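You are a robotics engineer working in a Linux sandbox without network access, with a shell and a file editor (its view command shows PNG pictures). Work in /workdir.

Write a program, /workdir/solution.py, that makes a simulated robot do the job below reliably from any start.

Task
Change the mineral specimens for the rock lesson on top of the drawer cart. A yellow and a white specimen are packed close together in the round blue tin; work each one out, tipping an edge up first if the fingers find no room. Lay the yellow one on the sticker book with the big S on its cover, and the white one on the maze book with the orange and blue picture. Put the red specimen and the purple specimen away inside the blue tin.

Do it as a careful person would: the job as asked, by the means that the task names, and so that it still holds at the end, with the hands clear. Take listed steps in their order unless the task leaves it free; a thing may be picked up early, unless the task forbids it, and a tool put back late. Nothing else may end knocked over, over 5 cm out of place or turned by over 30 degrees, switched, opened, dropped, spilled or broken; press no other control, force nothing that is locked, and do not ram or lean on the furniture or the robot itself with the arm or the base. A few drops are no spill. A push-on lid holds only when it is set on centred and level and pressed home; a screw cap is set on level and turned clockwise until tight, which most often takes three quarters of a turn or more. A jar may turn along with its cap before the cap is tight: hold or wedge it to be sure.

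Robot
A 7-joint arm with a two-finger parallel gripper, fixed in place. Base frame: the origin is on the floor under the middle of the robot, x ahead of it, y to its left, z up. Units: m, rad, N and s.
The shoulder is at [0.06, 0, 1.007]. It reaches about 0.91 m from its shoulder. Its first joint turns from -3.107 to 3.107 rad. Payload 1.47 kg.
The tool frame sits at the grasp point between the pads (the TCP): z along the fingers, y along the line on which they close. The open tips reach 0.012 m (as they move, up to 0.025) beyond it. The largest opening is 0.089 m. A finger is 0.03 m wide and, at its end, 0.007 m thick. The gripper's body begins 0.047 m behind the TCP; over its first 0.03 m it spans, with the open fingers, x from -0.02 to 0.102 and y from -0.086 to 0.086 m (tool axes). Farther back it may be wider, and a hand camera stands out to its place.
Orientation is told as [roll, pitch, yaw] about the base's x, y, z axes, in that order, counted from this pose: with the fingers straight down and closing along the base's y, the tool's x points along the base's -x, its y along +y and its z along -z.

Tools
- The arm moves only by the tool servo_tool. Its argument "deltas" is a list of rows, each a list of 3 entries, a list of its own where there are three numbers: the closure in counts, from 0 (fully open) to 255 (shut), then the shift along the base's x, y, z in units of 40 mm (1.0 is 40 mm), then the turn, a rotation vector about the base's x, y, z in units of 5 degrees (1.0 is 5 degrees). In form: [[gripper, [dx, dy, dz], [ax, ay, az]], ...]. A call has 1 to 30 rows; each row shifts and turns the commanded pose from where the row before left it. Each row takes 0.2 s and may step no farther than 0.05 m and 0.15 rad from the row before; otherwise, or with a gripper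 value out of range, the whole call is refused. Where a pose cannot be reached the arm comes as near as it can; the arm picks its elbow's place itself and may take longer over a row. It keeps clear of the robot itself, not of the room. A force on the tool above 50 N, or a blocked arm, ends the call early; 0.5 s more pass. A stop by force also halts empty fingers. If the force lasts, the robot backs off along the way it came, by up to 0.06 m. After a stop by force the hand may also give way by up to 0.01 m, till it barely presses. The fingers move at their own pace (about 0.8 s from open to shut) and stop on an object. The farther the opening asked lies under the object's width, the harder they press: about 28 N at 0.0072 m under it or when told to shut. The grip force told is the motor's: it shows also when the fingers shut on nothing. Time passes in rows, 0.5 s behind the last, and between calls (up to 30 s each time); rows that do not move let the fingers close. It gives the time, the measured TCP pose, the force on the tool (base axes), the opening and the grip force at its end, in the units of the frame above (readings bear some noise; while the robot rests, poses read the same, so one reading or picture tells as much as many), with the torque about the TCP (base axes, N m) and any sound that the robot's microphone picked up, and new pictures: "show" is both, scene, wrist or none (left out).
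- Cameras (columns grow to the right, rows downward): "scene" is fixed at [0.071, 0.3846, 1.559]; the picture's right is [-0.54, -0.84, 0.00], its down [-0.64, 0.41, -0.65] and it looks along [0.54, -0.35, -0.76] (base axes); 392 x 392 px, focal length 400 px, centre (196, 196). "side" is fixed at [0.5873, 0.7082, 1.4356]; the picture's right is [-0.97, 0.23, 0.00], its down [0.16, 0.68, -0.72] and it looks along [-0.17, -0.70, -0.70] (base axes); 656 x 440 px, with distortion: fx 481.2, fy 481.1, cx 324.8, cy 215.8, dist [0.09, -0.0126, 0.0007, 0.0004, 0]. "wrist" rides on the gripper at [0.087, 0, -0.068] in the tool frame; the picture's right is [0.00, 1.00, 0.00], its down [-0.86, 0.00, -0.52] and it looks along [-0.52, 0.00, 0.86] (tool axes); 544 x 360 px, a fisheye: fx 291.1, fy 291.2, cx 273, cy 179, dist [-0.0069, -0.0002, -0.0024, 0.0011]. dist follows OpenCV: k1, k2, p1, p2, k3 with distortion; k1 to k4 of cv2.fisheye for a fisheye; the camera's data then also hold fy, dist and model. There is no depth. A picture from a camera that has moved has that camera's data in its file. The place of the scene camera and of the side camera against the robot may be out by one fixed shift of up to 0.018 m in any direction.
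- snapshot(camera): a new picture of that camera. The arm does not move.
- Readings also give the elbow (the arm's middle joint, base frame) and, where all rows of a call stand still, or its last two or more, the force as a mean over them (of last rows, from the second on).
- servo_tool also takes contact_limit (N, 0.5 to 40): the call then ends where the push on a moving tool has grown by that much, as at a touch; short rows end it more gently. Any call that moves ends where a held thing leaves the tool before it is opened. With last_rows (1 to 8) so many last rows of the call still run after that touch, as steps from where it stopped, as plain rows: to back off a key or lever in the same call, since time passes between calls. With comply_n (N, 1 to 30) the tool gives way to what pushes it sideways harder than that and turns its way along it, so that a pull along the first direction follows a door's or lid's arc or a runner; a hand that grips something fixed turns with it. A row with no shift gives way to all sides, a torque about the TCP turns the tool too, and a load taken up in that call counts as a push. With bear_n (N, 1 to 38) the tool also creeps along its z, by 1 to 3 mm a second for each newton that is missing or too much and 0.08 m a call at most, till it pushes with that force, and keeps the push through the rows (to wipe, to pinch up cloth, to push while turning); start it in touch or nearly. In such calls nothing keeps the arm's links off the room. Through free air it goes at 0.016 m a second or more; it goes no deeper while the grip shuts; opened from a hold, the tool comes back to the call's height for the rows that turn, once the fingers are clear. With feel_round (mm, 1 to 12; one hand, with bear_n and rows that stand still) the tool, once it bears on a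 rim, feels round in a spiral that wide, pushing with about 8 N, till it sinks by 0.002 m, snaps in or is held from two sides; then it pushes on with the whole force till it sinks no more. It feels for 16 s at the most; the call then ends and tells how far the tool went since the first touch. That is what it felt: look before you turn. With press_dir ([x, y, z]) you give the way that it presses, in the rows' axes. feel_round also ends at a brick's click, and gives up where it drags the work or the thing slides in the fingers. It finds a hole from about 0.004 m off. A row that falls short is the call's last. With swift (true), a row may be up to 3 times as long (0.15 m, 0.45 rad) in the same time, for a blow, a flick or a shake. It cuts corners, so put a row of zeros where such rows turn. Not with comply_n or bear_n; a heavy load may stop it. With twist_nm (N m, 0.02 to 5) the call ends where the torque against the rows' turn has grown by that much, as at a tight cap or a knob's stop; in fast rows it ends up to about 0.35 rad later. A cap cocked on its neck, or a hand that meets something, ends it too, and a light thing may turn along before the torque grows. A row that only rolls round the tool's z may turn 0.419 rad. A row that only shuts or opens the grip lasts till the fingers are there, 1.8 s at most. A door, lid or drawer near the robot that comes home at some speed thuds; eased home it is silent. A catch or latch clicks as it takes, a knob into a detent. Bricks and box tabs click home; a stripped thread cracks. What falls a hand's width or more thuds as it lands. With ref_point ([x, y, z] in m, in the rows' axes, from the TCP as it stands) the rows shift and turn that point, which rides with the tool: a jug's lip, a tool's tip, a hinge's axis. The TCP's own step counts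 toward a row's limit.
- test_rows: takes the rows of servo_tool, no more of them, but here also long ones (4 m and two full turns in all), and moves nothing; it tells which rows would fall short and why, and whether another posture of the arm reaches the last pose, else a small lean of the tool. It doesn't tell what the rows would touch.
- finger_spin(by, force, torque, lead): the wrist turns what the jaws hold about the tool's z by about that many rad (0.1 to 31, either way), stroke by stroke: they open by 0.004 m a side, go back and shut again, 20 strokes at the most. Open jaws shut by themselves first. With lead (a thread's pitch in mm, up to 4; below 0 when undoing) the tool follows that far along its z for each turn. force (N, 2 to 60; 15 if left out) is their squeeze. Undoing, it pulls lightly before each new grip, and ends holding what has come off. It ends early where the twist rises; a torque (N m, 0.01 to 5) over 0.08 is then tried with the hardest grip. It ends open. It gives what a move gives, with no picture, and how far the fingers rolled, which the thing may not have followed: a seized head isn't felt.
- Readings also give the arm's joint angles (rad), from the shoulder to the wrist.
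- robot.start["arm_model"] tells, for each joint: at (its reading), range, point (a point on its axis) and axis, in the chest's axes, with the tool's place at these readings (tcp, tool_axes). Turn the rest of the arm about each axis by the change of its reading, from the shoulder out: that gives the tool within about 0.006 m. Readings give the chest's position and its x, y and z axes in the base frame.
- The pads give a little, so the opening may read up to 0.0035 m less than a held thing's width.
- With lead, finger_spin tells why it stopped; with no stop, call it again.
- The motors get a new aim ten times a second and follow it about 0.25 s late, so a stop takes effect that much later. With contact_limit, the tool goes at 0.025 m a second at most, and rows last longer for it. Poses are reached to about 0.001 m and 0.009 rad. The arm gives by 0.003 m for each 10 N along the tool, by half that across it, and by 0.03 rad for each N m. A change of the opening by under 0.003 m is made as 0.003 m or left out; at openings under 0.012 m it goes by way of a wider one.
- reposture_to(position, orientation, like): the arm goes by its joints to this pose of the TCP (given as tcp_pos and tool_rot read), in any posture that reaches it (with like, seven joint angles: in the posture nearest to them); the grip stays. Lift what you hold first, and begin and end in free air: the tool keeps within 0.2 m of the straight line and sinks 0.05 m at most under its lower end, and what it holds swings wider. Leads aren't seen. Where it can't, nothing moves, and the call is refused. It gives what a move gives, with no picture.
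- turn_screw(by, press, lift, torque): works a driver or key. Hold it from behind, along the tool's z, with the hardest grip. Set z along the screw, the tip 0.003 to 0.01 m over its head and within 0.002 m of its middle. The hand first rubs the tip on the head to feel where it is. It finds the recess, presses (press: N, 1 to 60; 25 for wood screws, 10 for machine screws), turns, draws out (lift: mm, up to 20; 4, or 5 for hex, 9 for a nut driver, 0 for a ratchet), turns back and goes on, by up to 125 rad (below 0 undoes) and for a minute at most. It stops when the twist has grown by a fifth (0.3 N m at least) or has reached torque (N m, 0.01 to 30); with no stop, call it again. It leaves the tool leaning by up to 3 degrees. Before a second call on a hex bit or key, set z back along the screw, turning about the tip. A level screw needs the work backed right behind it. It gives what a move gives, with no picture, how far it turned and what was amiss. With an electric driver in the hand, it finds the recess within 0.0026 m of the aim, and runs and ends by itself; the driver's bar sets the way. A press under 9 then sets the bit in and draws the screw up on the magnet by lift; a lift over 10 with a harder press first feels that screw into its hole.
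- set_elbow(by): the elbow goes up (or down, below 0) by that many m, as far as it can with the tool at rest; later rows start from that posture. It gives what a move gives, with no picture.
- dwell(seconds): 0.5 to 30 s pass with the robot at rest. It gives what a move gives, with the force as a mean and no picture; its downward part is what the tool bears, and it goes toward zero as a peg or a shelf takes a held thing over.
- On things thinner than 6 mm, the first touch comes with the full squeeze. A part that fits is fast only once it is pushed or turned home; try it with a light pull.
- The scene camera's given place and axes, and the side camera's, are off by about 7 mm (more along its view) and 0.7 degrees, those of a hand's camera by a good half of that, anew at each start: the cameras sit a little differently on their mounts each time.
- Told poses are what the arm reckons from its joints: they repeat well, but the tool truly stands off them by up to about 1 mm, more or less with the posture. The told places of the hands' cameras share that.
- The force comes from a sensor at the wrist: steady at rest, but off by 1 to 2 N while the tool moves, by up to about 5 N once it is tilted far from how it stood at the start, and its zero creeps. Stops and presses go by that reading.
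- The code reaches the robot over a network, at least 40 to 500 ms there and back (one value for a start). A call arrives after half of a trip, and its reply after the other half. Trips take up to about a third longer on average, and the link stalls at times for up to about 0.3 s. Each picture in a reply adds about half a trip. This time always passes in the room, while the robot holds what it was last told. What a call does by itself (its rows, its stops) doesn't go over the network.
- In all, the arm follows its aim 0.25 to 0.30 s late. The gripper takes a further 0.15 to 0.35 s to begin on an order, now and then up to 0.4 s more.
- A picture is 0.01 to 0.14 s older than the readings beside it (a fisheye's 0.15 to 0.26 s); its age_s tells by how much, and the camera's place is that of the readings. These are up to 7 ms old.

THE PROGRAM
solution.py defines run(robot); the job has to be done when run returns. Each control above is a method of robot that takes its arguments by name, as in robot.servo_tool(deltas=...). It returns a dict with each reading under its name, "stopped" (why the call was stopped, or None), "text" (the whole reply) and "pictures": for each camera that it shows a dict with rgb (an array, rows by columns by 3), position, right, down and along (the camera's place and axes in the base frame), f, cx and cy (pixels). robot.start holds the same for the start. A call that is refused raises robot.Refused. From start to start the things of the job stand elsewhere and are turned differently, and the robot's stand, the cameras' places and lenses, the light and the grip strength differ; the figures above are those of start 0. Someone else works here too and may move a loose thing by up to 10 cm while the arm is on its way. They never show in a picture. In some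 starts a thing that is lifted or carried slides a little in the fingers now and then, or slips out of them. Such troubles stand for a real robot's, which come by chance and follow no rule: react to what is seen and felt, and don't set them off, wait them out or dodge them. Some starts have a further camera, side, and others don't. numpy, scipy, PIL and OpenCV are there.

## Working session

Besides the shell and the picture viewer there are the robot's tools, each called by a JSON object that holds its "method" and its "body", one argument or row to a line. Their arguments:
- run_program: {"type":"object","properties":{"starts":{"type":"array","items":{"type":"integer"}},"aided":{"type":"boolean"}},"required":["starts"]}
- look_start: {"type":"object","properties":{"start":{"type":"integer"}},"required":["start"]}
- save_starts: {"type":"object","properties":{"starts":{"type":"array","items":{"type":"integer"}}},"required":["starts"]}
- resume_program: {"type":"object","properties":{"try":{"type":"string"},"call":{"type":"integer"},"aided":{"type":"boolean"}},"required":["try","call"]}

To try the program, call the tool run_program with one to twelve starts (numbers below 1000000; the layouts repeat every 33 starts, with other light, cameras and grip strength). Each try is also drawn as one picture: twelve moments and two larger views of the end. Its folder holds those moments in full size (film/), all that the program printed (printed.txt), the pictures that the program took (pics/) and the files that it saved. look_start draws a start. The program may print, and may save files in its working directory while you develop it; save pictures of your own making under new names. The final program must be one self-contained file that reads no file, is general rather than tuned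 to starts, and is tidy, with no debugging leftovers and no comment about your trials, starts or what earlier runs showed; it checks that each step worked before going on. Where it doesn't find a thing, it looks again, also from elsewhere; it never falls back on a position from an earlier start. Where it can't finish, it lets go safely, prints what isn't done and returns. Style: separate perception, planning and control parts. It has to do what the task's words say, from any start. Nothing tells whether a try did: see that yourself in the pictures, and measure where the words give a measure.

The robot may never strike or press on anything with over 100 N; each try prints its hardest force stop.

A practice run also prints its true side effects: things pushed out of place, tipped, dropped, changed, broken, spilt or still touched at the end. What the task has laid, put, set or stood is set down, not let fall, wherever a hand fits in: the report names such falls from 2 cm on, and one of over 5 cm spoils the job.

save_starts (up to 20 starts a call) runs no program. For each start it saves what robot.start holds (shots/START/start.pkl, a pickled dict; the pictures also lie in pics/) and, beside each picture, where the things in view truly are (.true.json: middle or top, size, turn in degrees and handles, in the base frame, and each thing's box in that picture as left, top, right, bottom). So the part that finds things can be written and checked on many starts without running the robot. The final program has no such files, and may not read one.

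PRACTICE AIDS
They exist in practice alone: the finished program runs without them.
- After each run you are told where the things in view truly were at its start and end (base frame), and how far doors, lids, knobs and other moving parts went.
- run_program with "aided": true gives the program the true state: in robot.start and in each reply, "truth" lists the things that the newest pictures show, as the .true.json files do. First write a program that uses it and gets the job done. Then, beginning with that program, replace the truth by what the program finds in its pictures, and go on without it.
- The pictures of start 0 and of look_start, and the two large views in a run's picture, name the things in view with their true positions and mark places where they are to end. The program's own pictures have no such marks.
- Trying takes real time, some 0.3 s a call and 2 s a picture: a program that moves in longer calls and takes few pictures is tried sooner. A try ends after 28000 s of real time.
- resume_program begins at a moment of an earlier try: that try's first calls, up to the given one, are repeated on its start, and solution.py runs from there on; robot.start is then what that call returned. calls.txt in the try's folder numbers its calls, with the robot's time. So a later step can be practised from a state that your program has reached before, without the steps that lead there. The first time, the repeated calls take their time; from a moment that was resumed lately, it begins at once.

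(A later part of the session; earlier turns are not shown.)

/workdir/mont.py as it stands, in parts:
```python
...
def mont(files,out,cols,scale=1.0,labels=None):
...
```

View /workdir/v/sc.png

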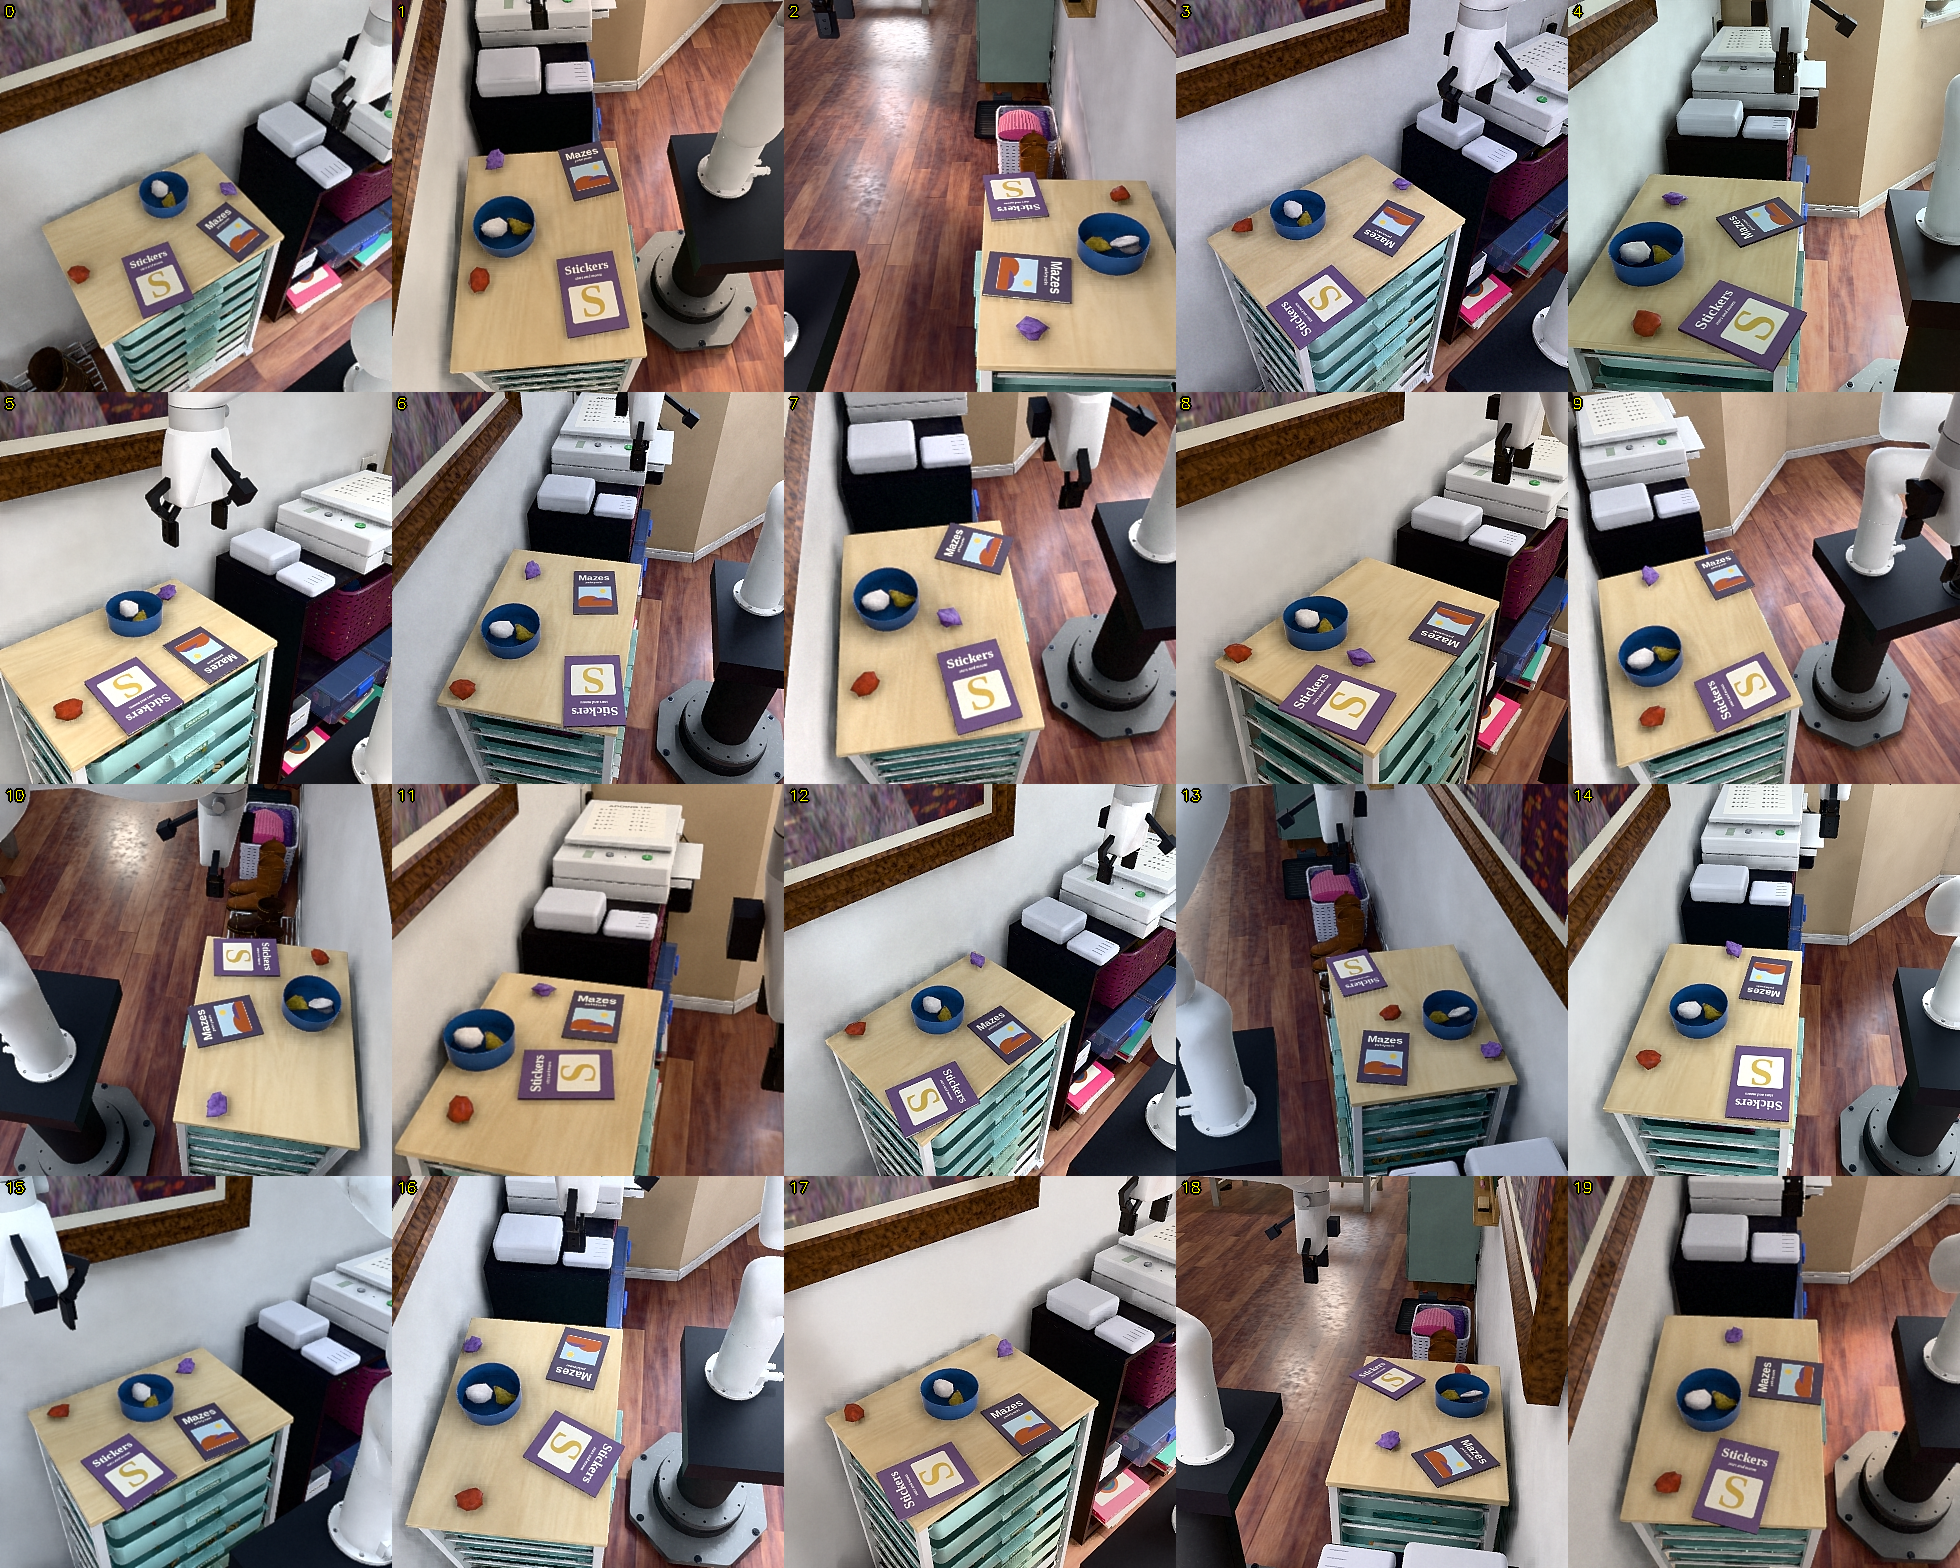

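View /workdir/v/wr.png

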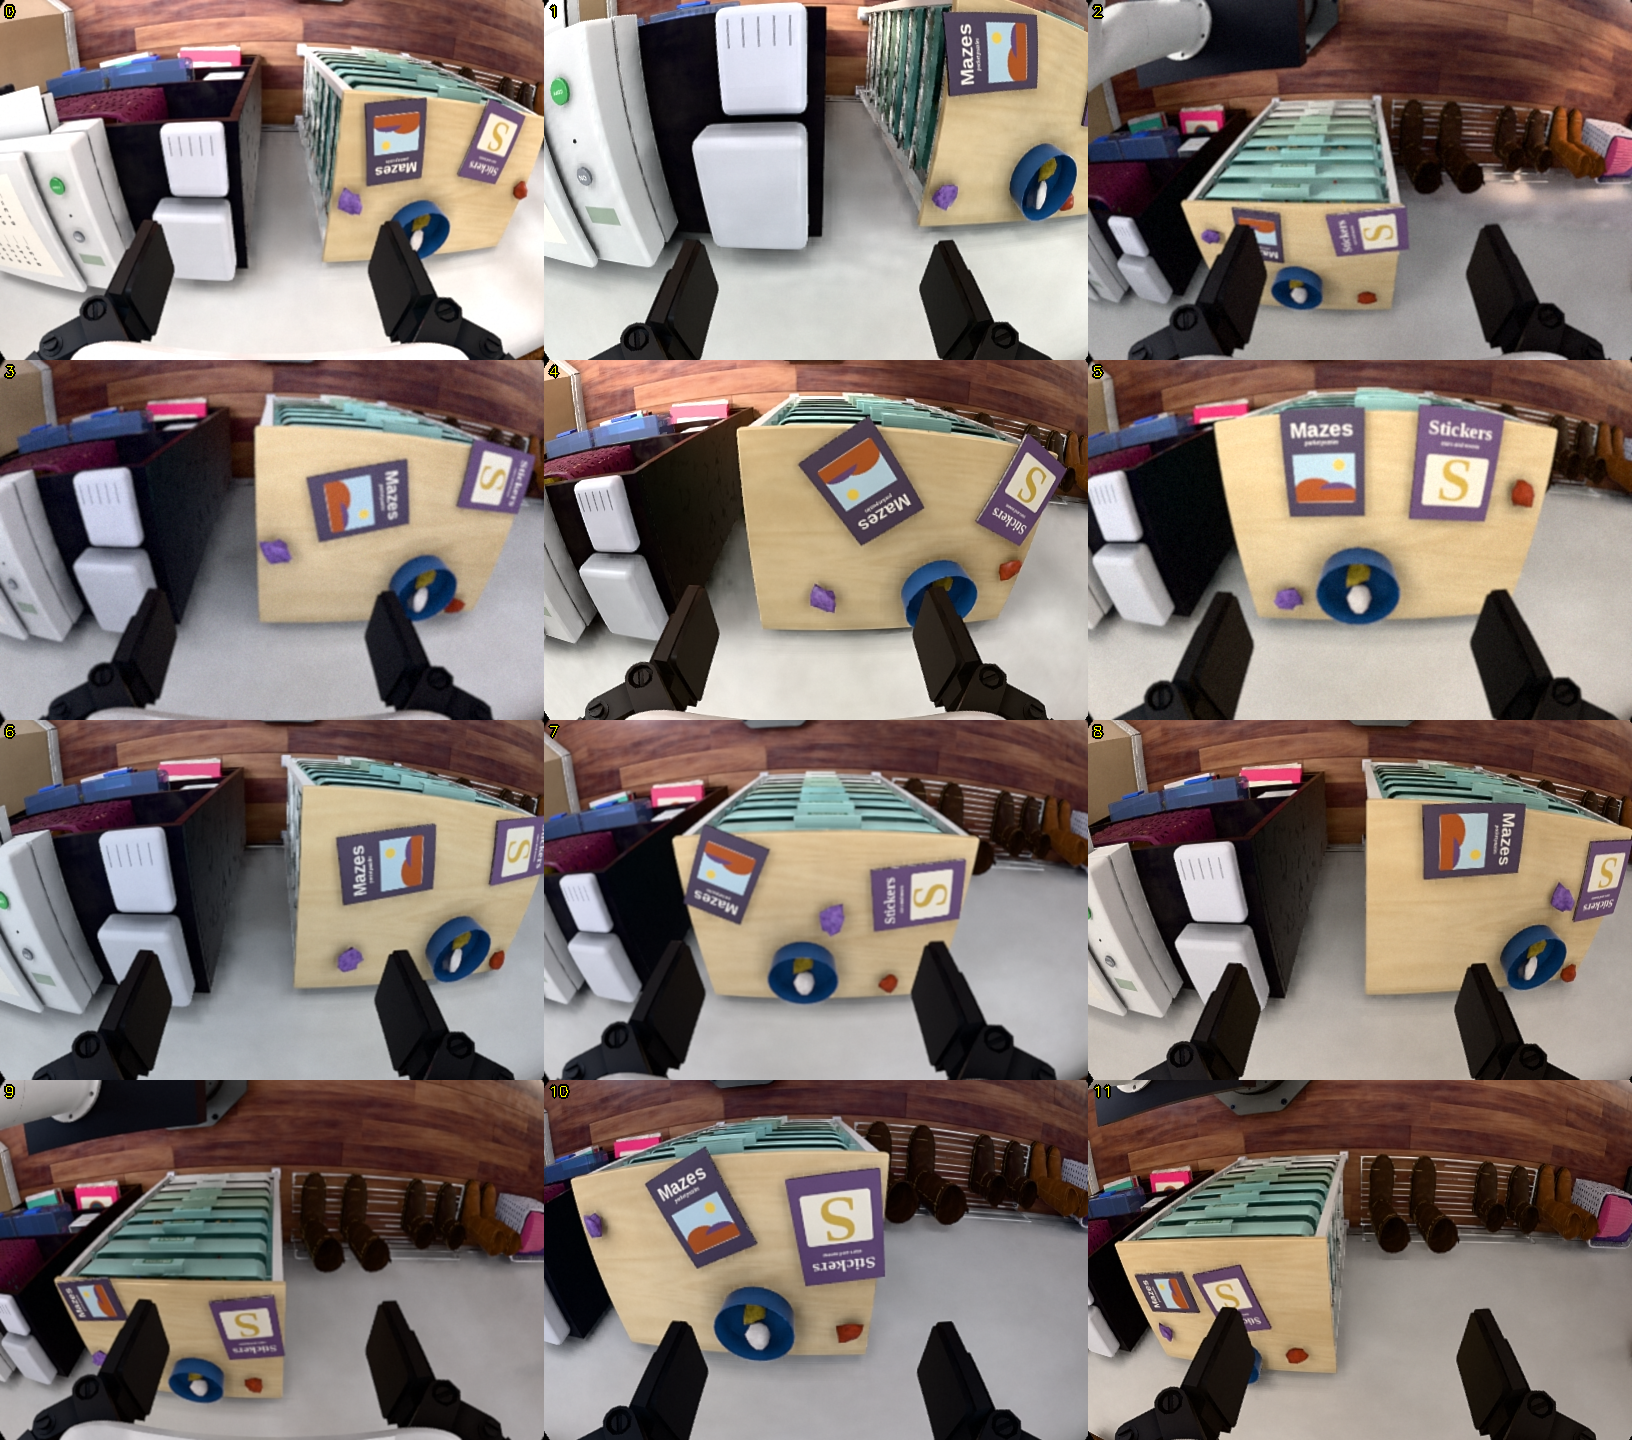

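View /workdir/v/si.png

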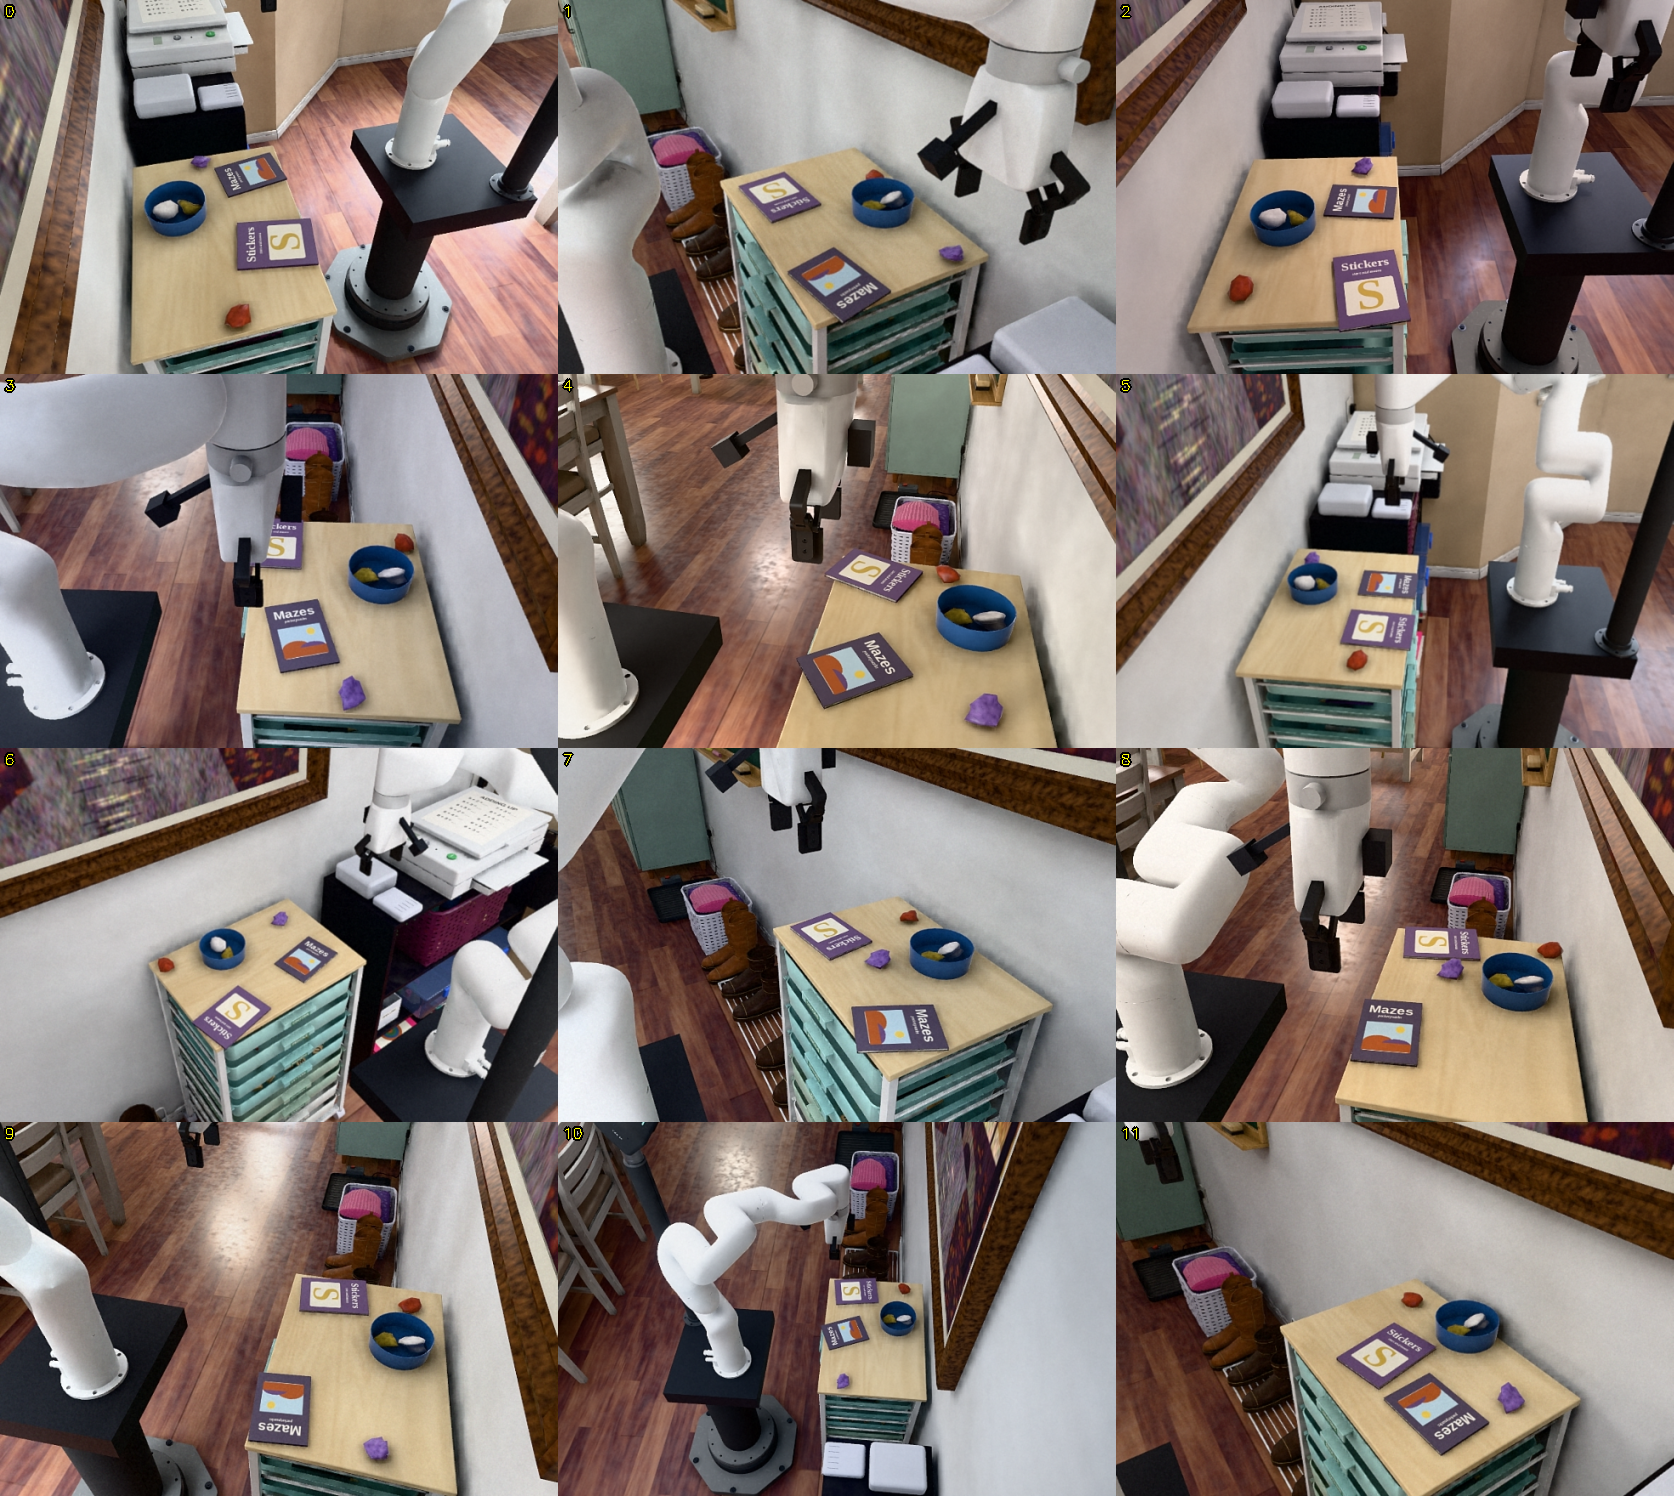

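```bash
cd /workdir; cat > geo.py <<'E'
import numpy as np, cv2, pickle, json, glob
class Cam:
    def __init__(s,p):
        s.rgb=np.asarray(p['rgb']); s.pos=np.array(p['position'],float)
        s.R=np.array([p['right'],p['down'],p['along']],float)
        s.f=np.array([p['f'],p.get('fy',p['f'])]); s.c=np.array([p['cx'],p['cy']])
        s.dist=p.get('dist'); s.model=p.get('model')
    def project(s,P):
        q=(np.asarray(P,float)-s.pos)@s.R.T
        if s.model=='fisheye':
            r=np.hypot(q[...,0],q[...,1])+1e-12; t=np.arctan2(r,q[...,2]); k=s.dist
            td=t*(1+k[0]*t**2+k[1]*t**4+k[2]*t**6+k[3]*t**8)
            xy=q[...,:2]*(td/r)[...,None]
        else:
            xy=q[...,:2]/q[...,2:]
            if s.dist is not None:
                k1,k2,p1,p2,k3=s.dist; x,y=xy[...,0],xy[...,1]; r2=x*x+y*y
                g=1+k1*r2+k2*r2**2+k3*r2**3
                xy=np.stack([x*g+2*p1*x*y+p2*(r2+2*x*x),y*g+p1*(r2+2*y*y)+2*p2*x*y],-1)
        return xy*s.f+s.c
    def sample(s,P):
        uv=s.project(P).astype(np.float32)
        return cv2.remap(s.rgb,uv[...,0],uv[...,1],cv2.INTER_LINEAR)
def start(s): return pickle.load(open(f'shots/{s}/start.pkl','rb'))
def truth(s):
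    T={}
    for f in glob.glob(f'shots/{s}/pics/*.true.json'):
        for t in json.load(open(f))['things']: T[t['name']]=t
    return T
E
python3 -c "
from geo import *; from mont import *
ims=[]
X,Y=np.meshgrid(np.arange(0.9,0.2,-0.002),np.arange(0.55,-0.25,-0.002),indexing='ij')
P=np.stack([X,Y,X*0+.79],-1)
for s in [0,4,5,11]:
    d=start(s)
    for c in ['scene','wrist','side']:
        im=Cam(d['pictures'][c]).sample(P)[...,::-1].copy()
        for x in np.arange(.3,.9,.1): cv2.line(im,(0,int((.9-x)/.002)),(400,int((.9-x)/.002)),(0,255,0),1); cv2.putText(im,'%.1f'%x,(0,int((.9-x)/.002)),0,.4,(0,255,0))
        for y in np.arange(-.2,.6,.1): cv2.line(im,(int((.55-y)/.002),0),(int((.55-y)/.002),400),(0,255,0),1); cv2.putText(im,'%.1f'%y,(int((.55-y)/.002),345),0,.4,(0,255,0))
        ims.append(im)
mont(ims,'v/o.png',3,1.2)
for s in range(20):
    d=start(s);p=d['pictures']['wrist']; print(s,np.round(p['position']-d['tcp_pos'],4),p['along'],p['right'],p['f'],p['cx'],p['cy'],p['dist'])
"
```

```text
0 [-0.0873  0.0004  0.0679] [ 0.5182 -0.0009 -0.8552] [ 1.e-03  1.e+00 -4.e-04] 291.1 273.0 179.0 [-0.0069 -0.0002 -0.0024  0.0011]
1 [-0.0871  0.001   0.0678] [ 0.5172  0.0014 -0.8558] [-0.0011  1.      0.0011] 291.1 273.0 179.0 [-0.0069 -0.0002 -0.0024  0.0011]
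2 [-0.0869  0.0005  0.0684] [ 0.5152 -0.0015 -0.8571] [-0.0031  1.     -0.0036] 291.1 273.0 179.0 [-0.0069 -0.0002 -0.0024  0.0011]
3 [-0.0851  0.0004  0.0653] [ 5.156e-01  1.000e-04 -8.569e-01] [1.2e-03 1.0e+00 8.0e-04] 291.1 273.0 179.0 [-0.0069 -0.0002 -0.0024  0.0011]
4 [-0.087   0.0006  0.0677] [ 5.174e-01 -6.000e-04 -8.557e-01] [0.0012 1.     0.    ] 291.1 273.0 179.0 [-0.0069 -0.0002 -0.0024  0.0011]
5 [-0.0871  0.0009  0.068 ] [ 0.5185 -0.0013 -0.8551] [ 8.e-04  1.e+00 -1.e-03] 291.1 273.0 179.0 [-0.0069 -0.0002 -0.0024  0.0011]
6 [-0.0871  0.0008  0.0679] [ 0.517  -0.0021 -0.856 ] [ 0.0021  1.     -0.0012] 291.1 273.0 179.0 [-0.0069 -0.0002 -0.0024  0.0011]
7 [-0.0869  0.0011  0.0681] [ 0.5163 -0.0022 -0.8564] [ 0.      1.     -0.0026] 291.1 273.0 179.0 [-0.0069 -0.0002 -0.0024  0.0011]
8 [-0.087   0.0006  0.0681] [ 5.168e-01 -2.000e-04 -8.561e-01] [1.2e-03 1.0e+00 4.0e-04] 291.1 273.0 179.0 [-0.0069 -0.0002 -0.0024  0.0011]
9 [-0.087   0.0006  0.0678] [ 5.193e-01 -2.000e-04 -8.546e-01] [-2.e-04  1.e+00 -3.e-04] 291.1 273.0 179.0 [-0.0069 -0.0002 -0.0024  0.0011]
10 [-0.087   0.0005  0.0677] [ 0.518  -0.0023 -0.8554] [-0.0031  1.     -0.0047] 291.1 273.0 179.0 [-0.0069 -0.0002 -0.0024  0.0011]
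11 [-0.087   0.0006  0.0679] [ 0.5192 -0.0012 -0.8547] [ 1.3e-03  1.0e+00 -6.0e-04] 291.1 273.0 179.0 [-0.0069 -0.0002 -0.0024  0.0011]
12 [-0.0865  0.0008  0.068 ] [ 0.5166 -0.001  -0.8562] [ 7.e-04  1.e+00 -8.e-04] 291.1 273.0 179.0 [-0.0069 -0.0002 -0.0024  0.0011]
13 [-0.0869  0.0008  0.0677] [ 0.5173 -0.0017 -0.8558] [ 0.0013  1.     -0.0011] 291.1 273.0 179.0 [-0.0069 -0.0002 -0.0024  0.0011]
14 [-0.087   0.0008  0.068 ] [ 0.517 -0.    -0.856] [5.e-04 1.e+00 2.e-04] 291.1 273.0 179.0 [-0.0069 -0.0002 -0.0024  0.0011]
15 [-0.087   0.0005  0.0679] [ 5.175e-01 -1.000e-04 -8.557e-01] [4.e-04 1.e+00 1.e-04] 291.1 273.0 179.0 [-0.0069 -0.0002 -0.0024  0.0011]
16 [-0.0869  0.0007  0.0684] [ 5.142e-01 -2.000e-04 -8.577e-01] [0.0027 1.     0.0014] 291.1 273.0 179.0 [-0.0069 -0.0002 -0.0024  0.0011]
17 [-0.0871  0.0009  0.0677] [ 0.5192 -0.0029 -0.8546] [ 0.0018  1.     -0.0024] 291.1 273.0 179.0 [-0.0069 -0.0002 -0.0024  0.0011]
18 [-0.0871  0.0006  0.0677] [ 5.176e-01  6.000e-04 -8.556e-01] [6.e-04 1.e+00 1.e-03] 291.1 273.0 179.0 [-0.0069 -0.0002 -0.0024  0.0011]
19 [-0.0871  0.0007  0.0679] [ 0.5181 -0.     -0.8553] [0.0023 1.     0.0014] 291.1 273.0 179.0 [-0.0069 -0.0002 -0.0024  0.0011]
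```

View /workdir/v/o.png

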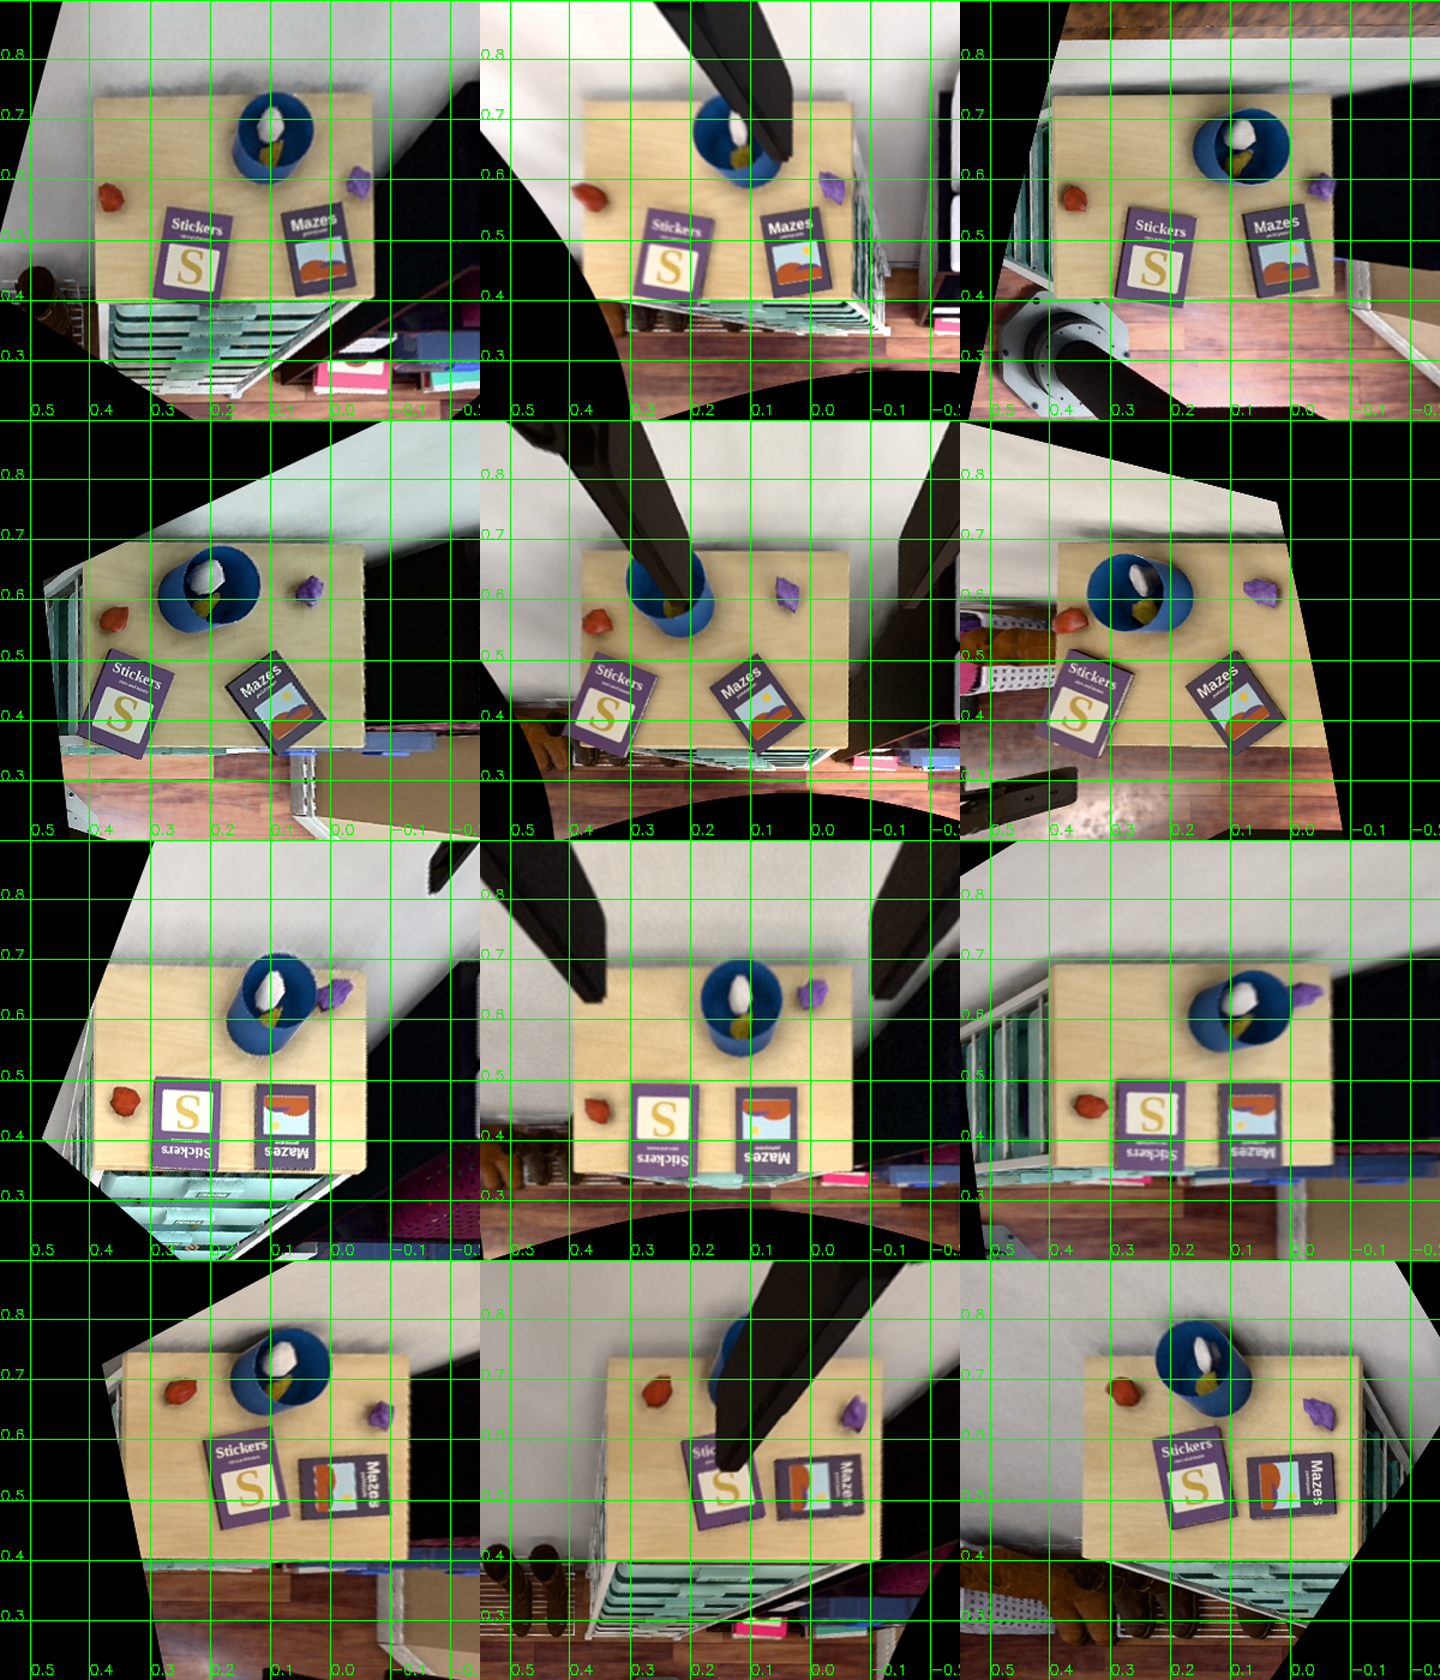

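```bash
cd /workdir; python3 -c "
from geo import *; from mont import *
ims=[]
off={0:(0,0),12:(-.05,0),15:(-.1,0),8:(-.05,0),1:(-.1,0),7:(0,0),6:(-.05,.05),10:(-.05,-.05),5:(-.05,0)}
for s,c in [(0,'scene'),(0,'side'),(15,'scene'),(1,'side'),(6,'side'),(10,'side'),(5,'side'),(7,'side'),(1,'scene')]:
    d=start(s)
    Z,Y=np.meshgrid(np.arange(1.5,0.7,-0.002),np.arange(0.7,-0.4,-0.002),indexing='ij')
    P=np.stack([Z*0+.765+off[s][0],Y+off[s][1],Z],-1)
    im=Cam(d['pictures'][c]).sample(P)[...,::-1].copy()
    for z in np.arange(.8,1.5,.1): cv2.line(im,(0,int((1.5-z)/.002)),(600,int((1.5-z)/.002)),(0,255,0),1); cv2.putText(im,'%.1f'%z,(0,int((1.5-z)/.002)),0,.4,(0,255,0))
    ims.append(im); print(s,c,d['pictures'][c]['position']-[off[s][0],off[s][1],0])
mont(ims,'v/o.png',3,1)
"
```

```text
0 scene [0.071  0.3846 1.559 ]
0 side [0.5873 0.7082 1.4356]
15 scene [-0.053   0.496   1.4112]
1 side [ 0.1826 -0.5261  1.3571]
6 side [-0.2023  0.6667  1.7197]
10 side [ 0.5171 -0.7622  2.1986]
5 side [0.3466 1.059  1.5448]
7 side [ 0.1267 -0.4158  1.3172]
1 scene [0.516  0.552  1.5623]
```

View /workdir/v/o.png

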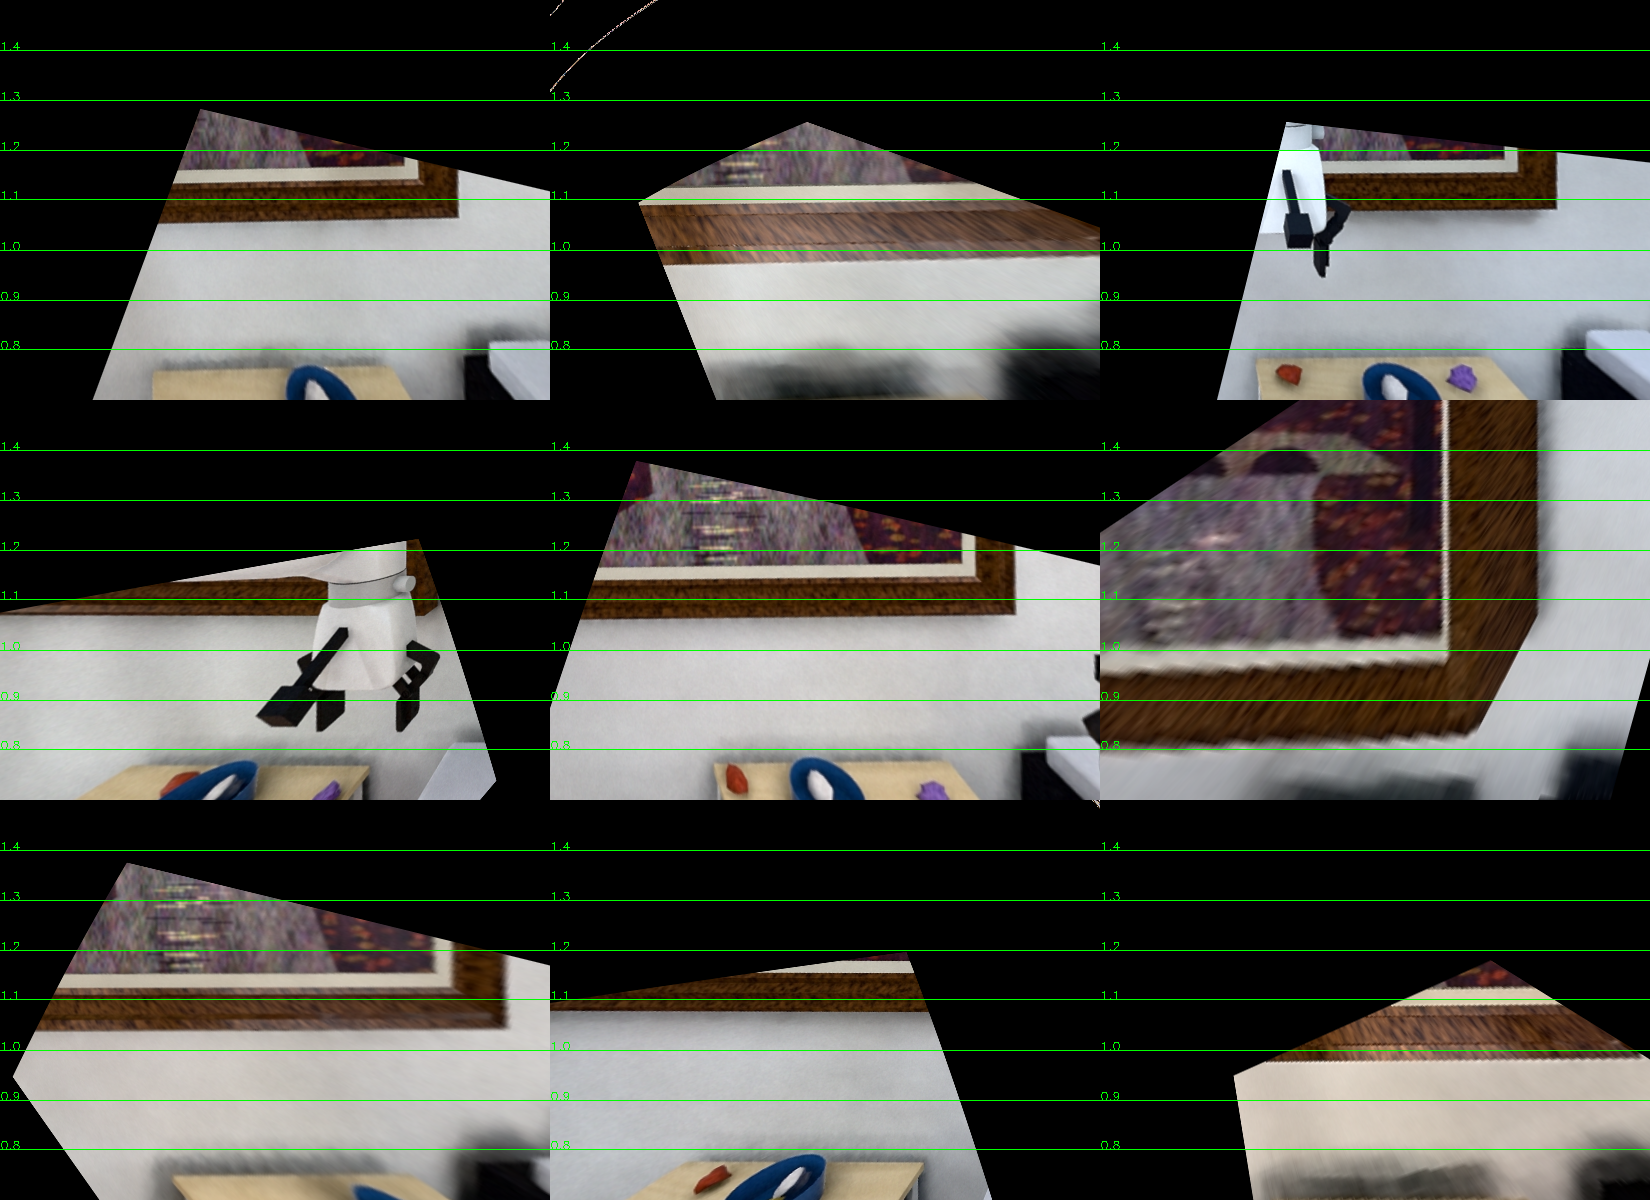

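```bash
cd /workdir; cat > lib0.py <<'E'
import numpy as np, cv2, pickle, os
from scipy.spatial.transform import Rotation as Rot
R0=np.diag([-1.,1,-1])
class A:
    def __init__(s,robot):
        s.r=robot; s.last=robot.start; s.g=0; s.log=[]
    @property
    def p(s): return np.array(s.last['tcp_pos'])
    @property
    def R(s): return Rot.from_euler('xyz',s.last['tool_rot']).as_matrix()@R0
    def go(s,p=None,R=None,g=None,step=.04,tag=None,still=0,**k):
        p=s.p if p is None else np.array(p); R=s.R if R is None else R
        if g is not None: s.g=g
        d=p-s.p; w=Rot.from_matrix(R@s.R.T).as_rotvec()
        n=int(max(1,np.ceil(np.linalg.norm(d)/step),np.ceil(np.linalg.norm(w)/.14)))
        rows=[[s.g,(d/n/.04).tolist(),(np.degrees(w)/n/5).tolist()]]*n+[[s.g,[0,0,0],[0,0,0]]]*still
        while rows:
            s.last=s.r.servo_tool(deltas=rows[:30],**k); rows=rows[30:]
        l=s.last
        print(tag,'want',np.round(p,4),'got',l['tcp_pos'],l['tool_rot'],'g',s.g,l['gripper_width'],l['finger_force'],l['ft_force'],l['stopped'],l['time_s'])
        s.log.append((tag,l)); return l
    def snap(s,c,tag=None):
        l=s.r.snapshot(camera=c); s.log.append((tag,dict(s.last,**l))); return l
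    def save(s): pickle.dump(s.log,open('log.pkl','wb'))
def ori(yaw=0,pitch=0,roll=0):
    return Rot.from_euler('zxy',[yaw,roll,pitch],degrees=True).as_matrix()@R0
E
cat lib0.py > solution.py; cat >> solution.py <<'E'
def run(robot):
    a=A(robot); print(os.getcwd())
    c=robot.start['pictures']['side']; print(c['position'],c['along'])
    print(robot.start.get('truth'))
    p=c['position']+.42*c['along']+.12*c['down']
    z=c['down']
    a.go([.38,-.1,1.1]); print(a.last['text']); print({k:v for k,v in a.last.items() if k not in('text','truth')})
    for g in [40,80,100,120,140,180,220,255,220,140,120,100,0]:
        a.go(g=g,tag='g')
    print(a.last['text'])
    for nm,x in [('side',-c['right']),('front',-c['along'])]:
        R=np.stack([x,np.cross(z,x),z],1)
        for g in [0,110,160]:
            a.go(p,R,g,still=4)
            l=a.snap('side',f'{nm}{g}')
            if nm=='side': a.snap('wrist',f'w{g}')
    print(l['text'],l.keys())
    print(robot.test_rows(deltas=[[0,[20,0,0],[0,0,0]]]))
    print(robot.test_rows(deltas=[[0,[1,0,0],[0,0,0]]]))
    a.save()
E
python3 -c "
from geo import *
for s in [1,3,4,7,8]:
    c=start(s)['pictures']['side']; print(s,c['position'],c['along'],c['position']+.42*c['along']+.12*c['down'])"
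```

```text
1 [ 0.0826 -0.5261  1.3571] [ 0.4063  0.747  -0.5262] [ 0.223078 -0.267824  1.034048]
3 [ 0.439  -0.4538  1.4813] [-0.0315  0.7298 -0.6829] [ 0.429298 -0.22916   1.106822]
4 [ 0.5028 -0.4439  1.3263] [-0.1591  0.8284 -0.5371] [ 0.448134 -0.159272  0.999498]
7 [ 0.1267 -0.4158  1.3172] [ 0.3995  0.7497 -0.5276] [ 0.264718 -0.156798  0.993668]
8 [ 0.5223 -0.5071  1.364 ] [-0.1718  0.8296 -0.5312] [ 0.463068 -0.221092  1.039232]
```

{"method": "run_program", "body": {
  "starts": [8],
  "aided": true
}}

```text
start 8: the program ran to its end; ended at 34 s after 31 calls; force stops 0; side effects: none; picture: runs/002_start8/film.png
truly, at the start (base frame, m): pyrite specimen middle [0.573, 0.227, 0.805], turned 180.0 degrees; sticker book middle [0.455, 0.347, 0.793], turned -82.0 degrees; quartz specimen middle [0.624, 0.228, 0.808], turned 180.0 degrees; puzzle book middle [0.403, 0.077, 0.792], turned 5.0 degrees; jasper specimen middle [0.667, 0.358, 0.801], turned 17.0 degrees; notions tin middle [0.6, 0.227, 0.81], turned 180.0 degrees; amethyst specimen middle [0.484, 0.248, 0.803], turned -177.0 degrees; pocket paint case middle [0.453, -0.275, 0.814], turned -90.0 degrees; pencil box middle [0.598, -0.29, 0.829], turned -90.0 degrees; copier copy key middle [0.443, -0.468, 0.901], slid to -0.0 (shut 0.0, open 0.003); cart crayon drawer middle [0.508, 0.165, 0.704], slid to 0.0 (shut 0.0, open 0.23)
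truly, at the end (base frame, m): pyrite specimen middle [0.573, 0.227, 0.805], turned 180.0 degrees; sticker book middle [0.455, 0.347, 0.793], turned -82.0 degrees; quartz specimen middle [0.624, 0.228, 0.808], turned 180.0 degrees; puzzle book middle [0.403, 0.077, 0.792], turned 5.0 degrees; jasper specimen middle [0.667, 0.358, 0.801], turned 17.0 degrees; notions tin middle [0.6, 0.227, 0.81], turned 180.0 degrees; amethyst specimen middle [0.484, 0.248, 0.803], turned -177.0 degrees; pocket paint case middle [0.453, -0.275, 0.814], turned -90.0 degrees; pencil box middle [0.598, -0.29, 0.829], turned -90.0 degrees; copier copy key middle [0.443, -0.468, 0.901], slid to -0.0 (shut 0.0, open 0.003); copier power key middle [0.538, -0.468, 0.901], slid to -0.0 (shut 0.0, open 0.003)
truly, parts that move: copier copy key slides from 0 (shut) to 3 (open) mm: -0 at the start, -0 to -0 on the way, -0 at the end; cart crayon drawer slides from 0 (shut) to 230 (open) mm: 0 at the start, 0 to 0 on the way, 0 at the end; copier power key slides from 0 (shut) to 3 (open) mm: -0 at the start, -0 to -0 on the way, -0 at the end
': -177.0, 'tilt': 0, 'foot_top_z': [0.79, 0.817]}, {'name': 'pocket paint case', 'centre': [0.453, -0.275, 0.814], 'size': [0.09, 0.115, 0.028], 'yaw': -90.0, 'tilt': 0, 'foot_top_z': [0.8, 0.828]}, {'name': 'pencil box', 'centre': [0.598, -0.29, 0.829], 'size': [0.12, 0.15, 0.058], 'yaw': -90.0, 'tilt': 0, 'foot_top_z': [0.8, 0.858]}, {'name': 'copier copy key', 'centre': [0.443, -0.468, 0.901], 'handles': [[0.443, -0.468, 0.904]], 'moves': 'slides', 'axis': [0.0, 0.0, -1.0], 'now': -0.0, 'shut_open': [0.0, 0.003]}, {'name': 'copier power key', 'centre': [0.538, -0.468, 0.901], 'handles': [[0.538, -0.468, 0.904]], 'moves': 'slides', 'axis': [0.0, 0.0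, -1.0], 'now': -0.0, 'shut_open': [0.0, 0.003]}], 'pictures': {}}
{'stopped': None, 'text': 'every row is in reach', 'every row is in reach': '', 'truth': [{'name': 'pyrite specimen', 'centre': [0.573, 0.227, 0.805], 'size': [0.051, 0.035, 0.023], 'yaw': 180.0, 'tilt': 0, 'foot_top_z': [0.794, 0.816]}, {'name': 'sticker book', 'centre': [0.455, 0.347, 0.793], 'size': [0.11, 0.15, 0.006], 'yaw': -82.0, 'tilt': 0, 'foot_top_z': [0.79, 0.796]}, {'name': 'quartz specimen', 'centre': [0.624, 0.228, 0.808], 'size': [0.054, 0.035, 0.029], 'yaw': 180.0, 'tilt': 0, 'foot_top_z': [0.794, 0.823]}, {'name': 'puzzle book', 'centre': [0.403, 0.077, 0.792], 'size': [0.1, 0.14, 0.005], 'yaw': 5.0, 'tilt': 0, 'foot_top_z': [0.79, 0.795]}, {'name': 'jasper specimen', 'centre': [0.667, 0.358, 0.801], 'size': [0.051, 0.041, 0.021], 'yaw': 17.0, 'tilt': 0, 'foot_top_z': [0.79, 0.811]}, {'name': 'notions tin', 'centre': [0.6, 0.227, 0.81], 'size': [0.12, 0.117, 0.04], 'yaw': 180.0, 'tilt': 0, 'foot_top_z': [0.79, 0.83]}, {'name': 'amethyst specimen', 'centre': [0.484, 0.248, 0.803], 'size': [0.049, 0.04, 0.027], 'yaw': -177.0, 'tilt': 0, 'foot_top_z': [0.79, 0.817]}, {'name': 'pocket paint case', 'centre': [0.453, -0.275, 0.814], 'size': [0.09, 0.115, 0.028], 'yaw': -90.0, 'tilt': 0, 'foot_top_z': [0.8, 0.828]}, {'name': 'pencil box', 'centre': [0.598, -0.29, 0.829], 'size': [0.12, 0.15, 0.058], 'yaw': -90.0, 'tilt': 0, 'foot_top_z': [0.8, 0.858]}, {'name': 'copier copy key', 'centre': [0.443, -0.468, 0.901], 'handles': [[0.443, -0.468, 0.904]], 'moves': 'slides', 'axis': [0.0, 0.0, -1.0], 'now': -0.0, 'shut_open': [0.0, 0.003]}, {'name': 'copier power key', 'centre': [0.538, -0.468, 0.901], 'handles': [[0.538, -0.468, 0.904]], 'moves': 'slides', 'axis': [0.0, 0.0, -1.0], 'now': -0.0, 'shut_open':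 [0.0, 0.003]}], 'pictures': {}}
```

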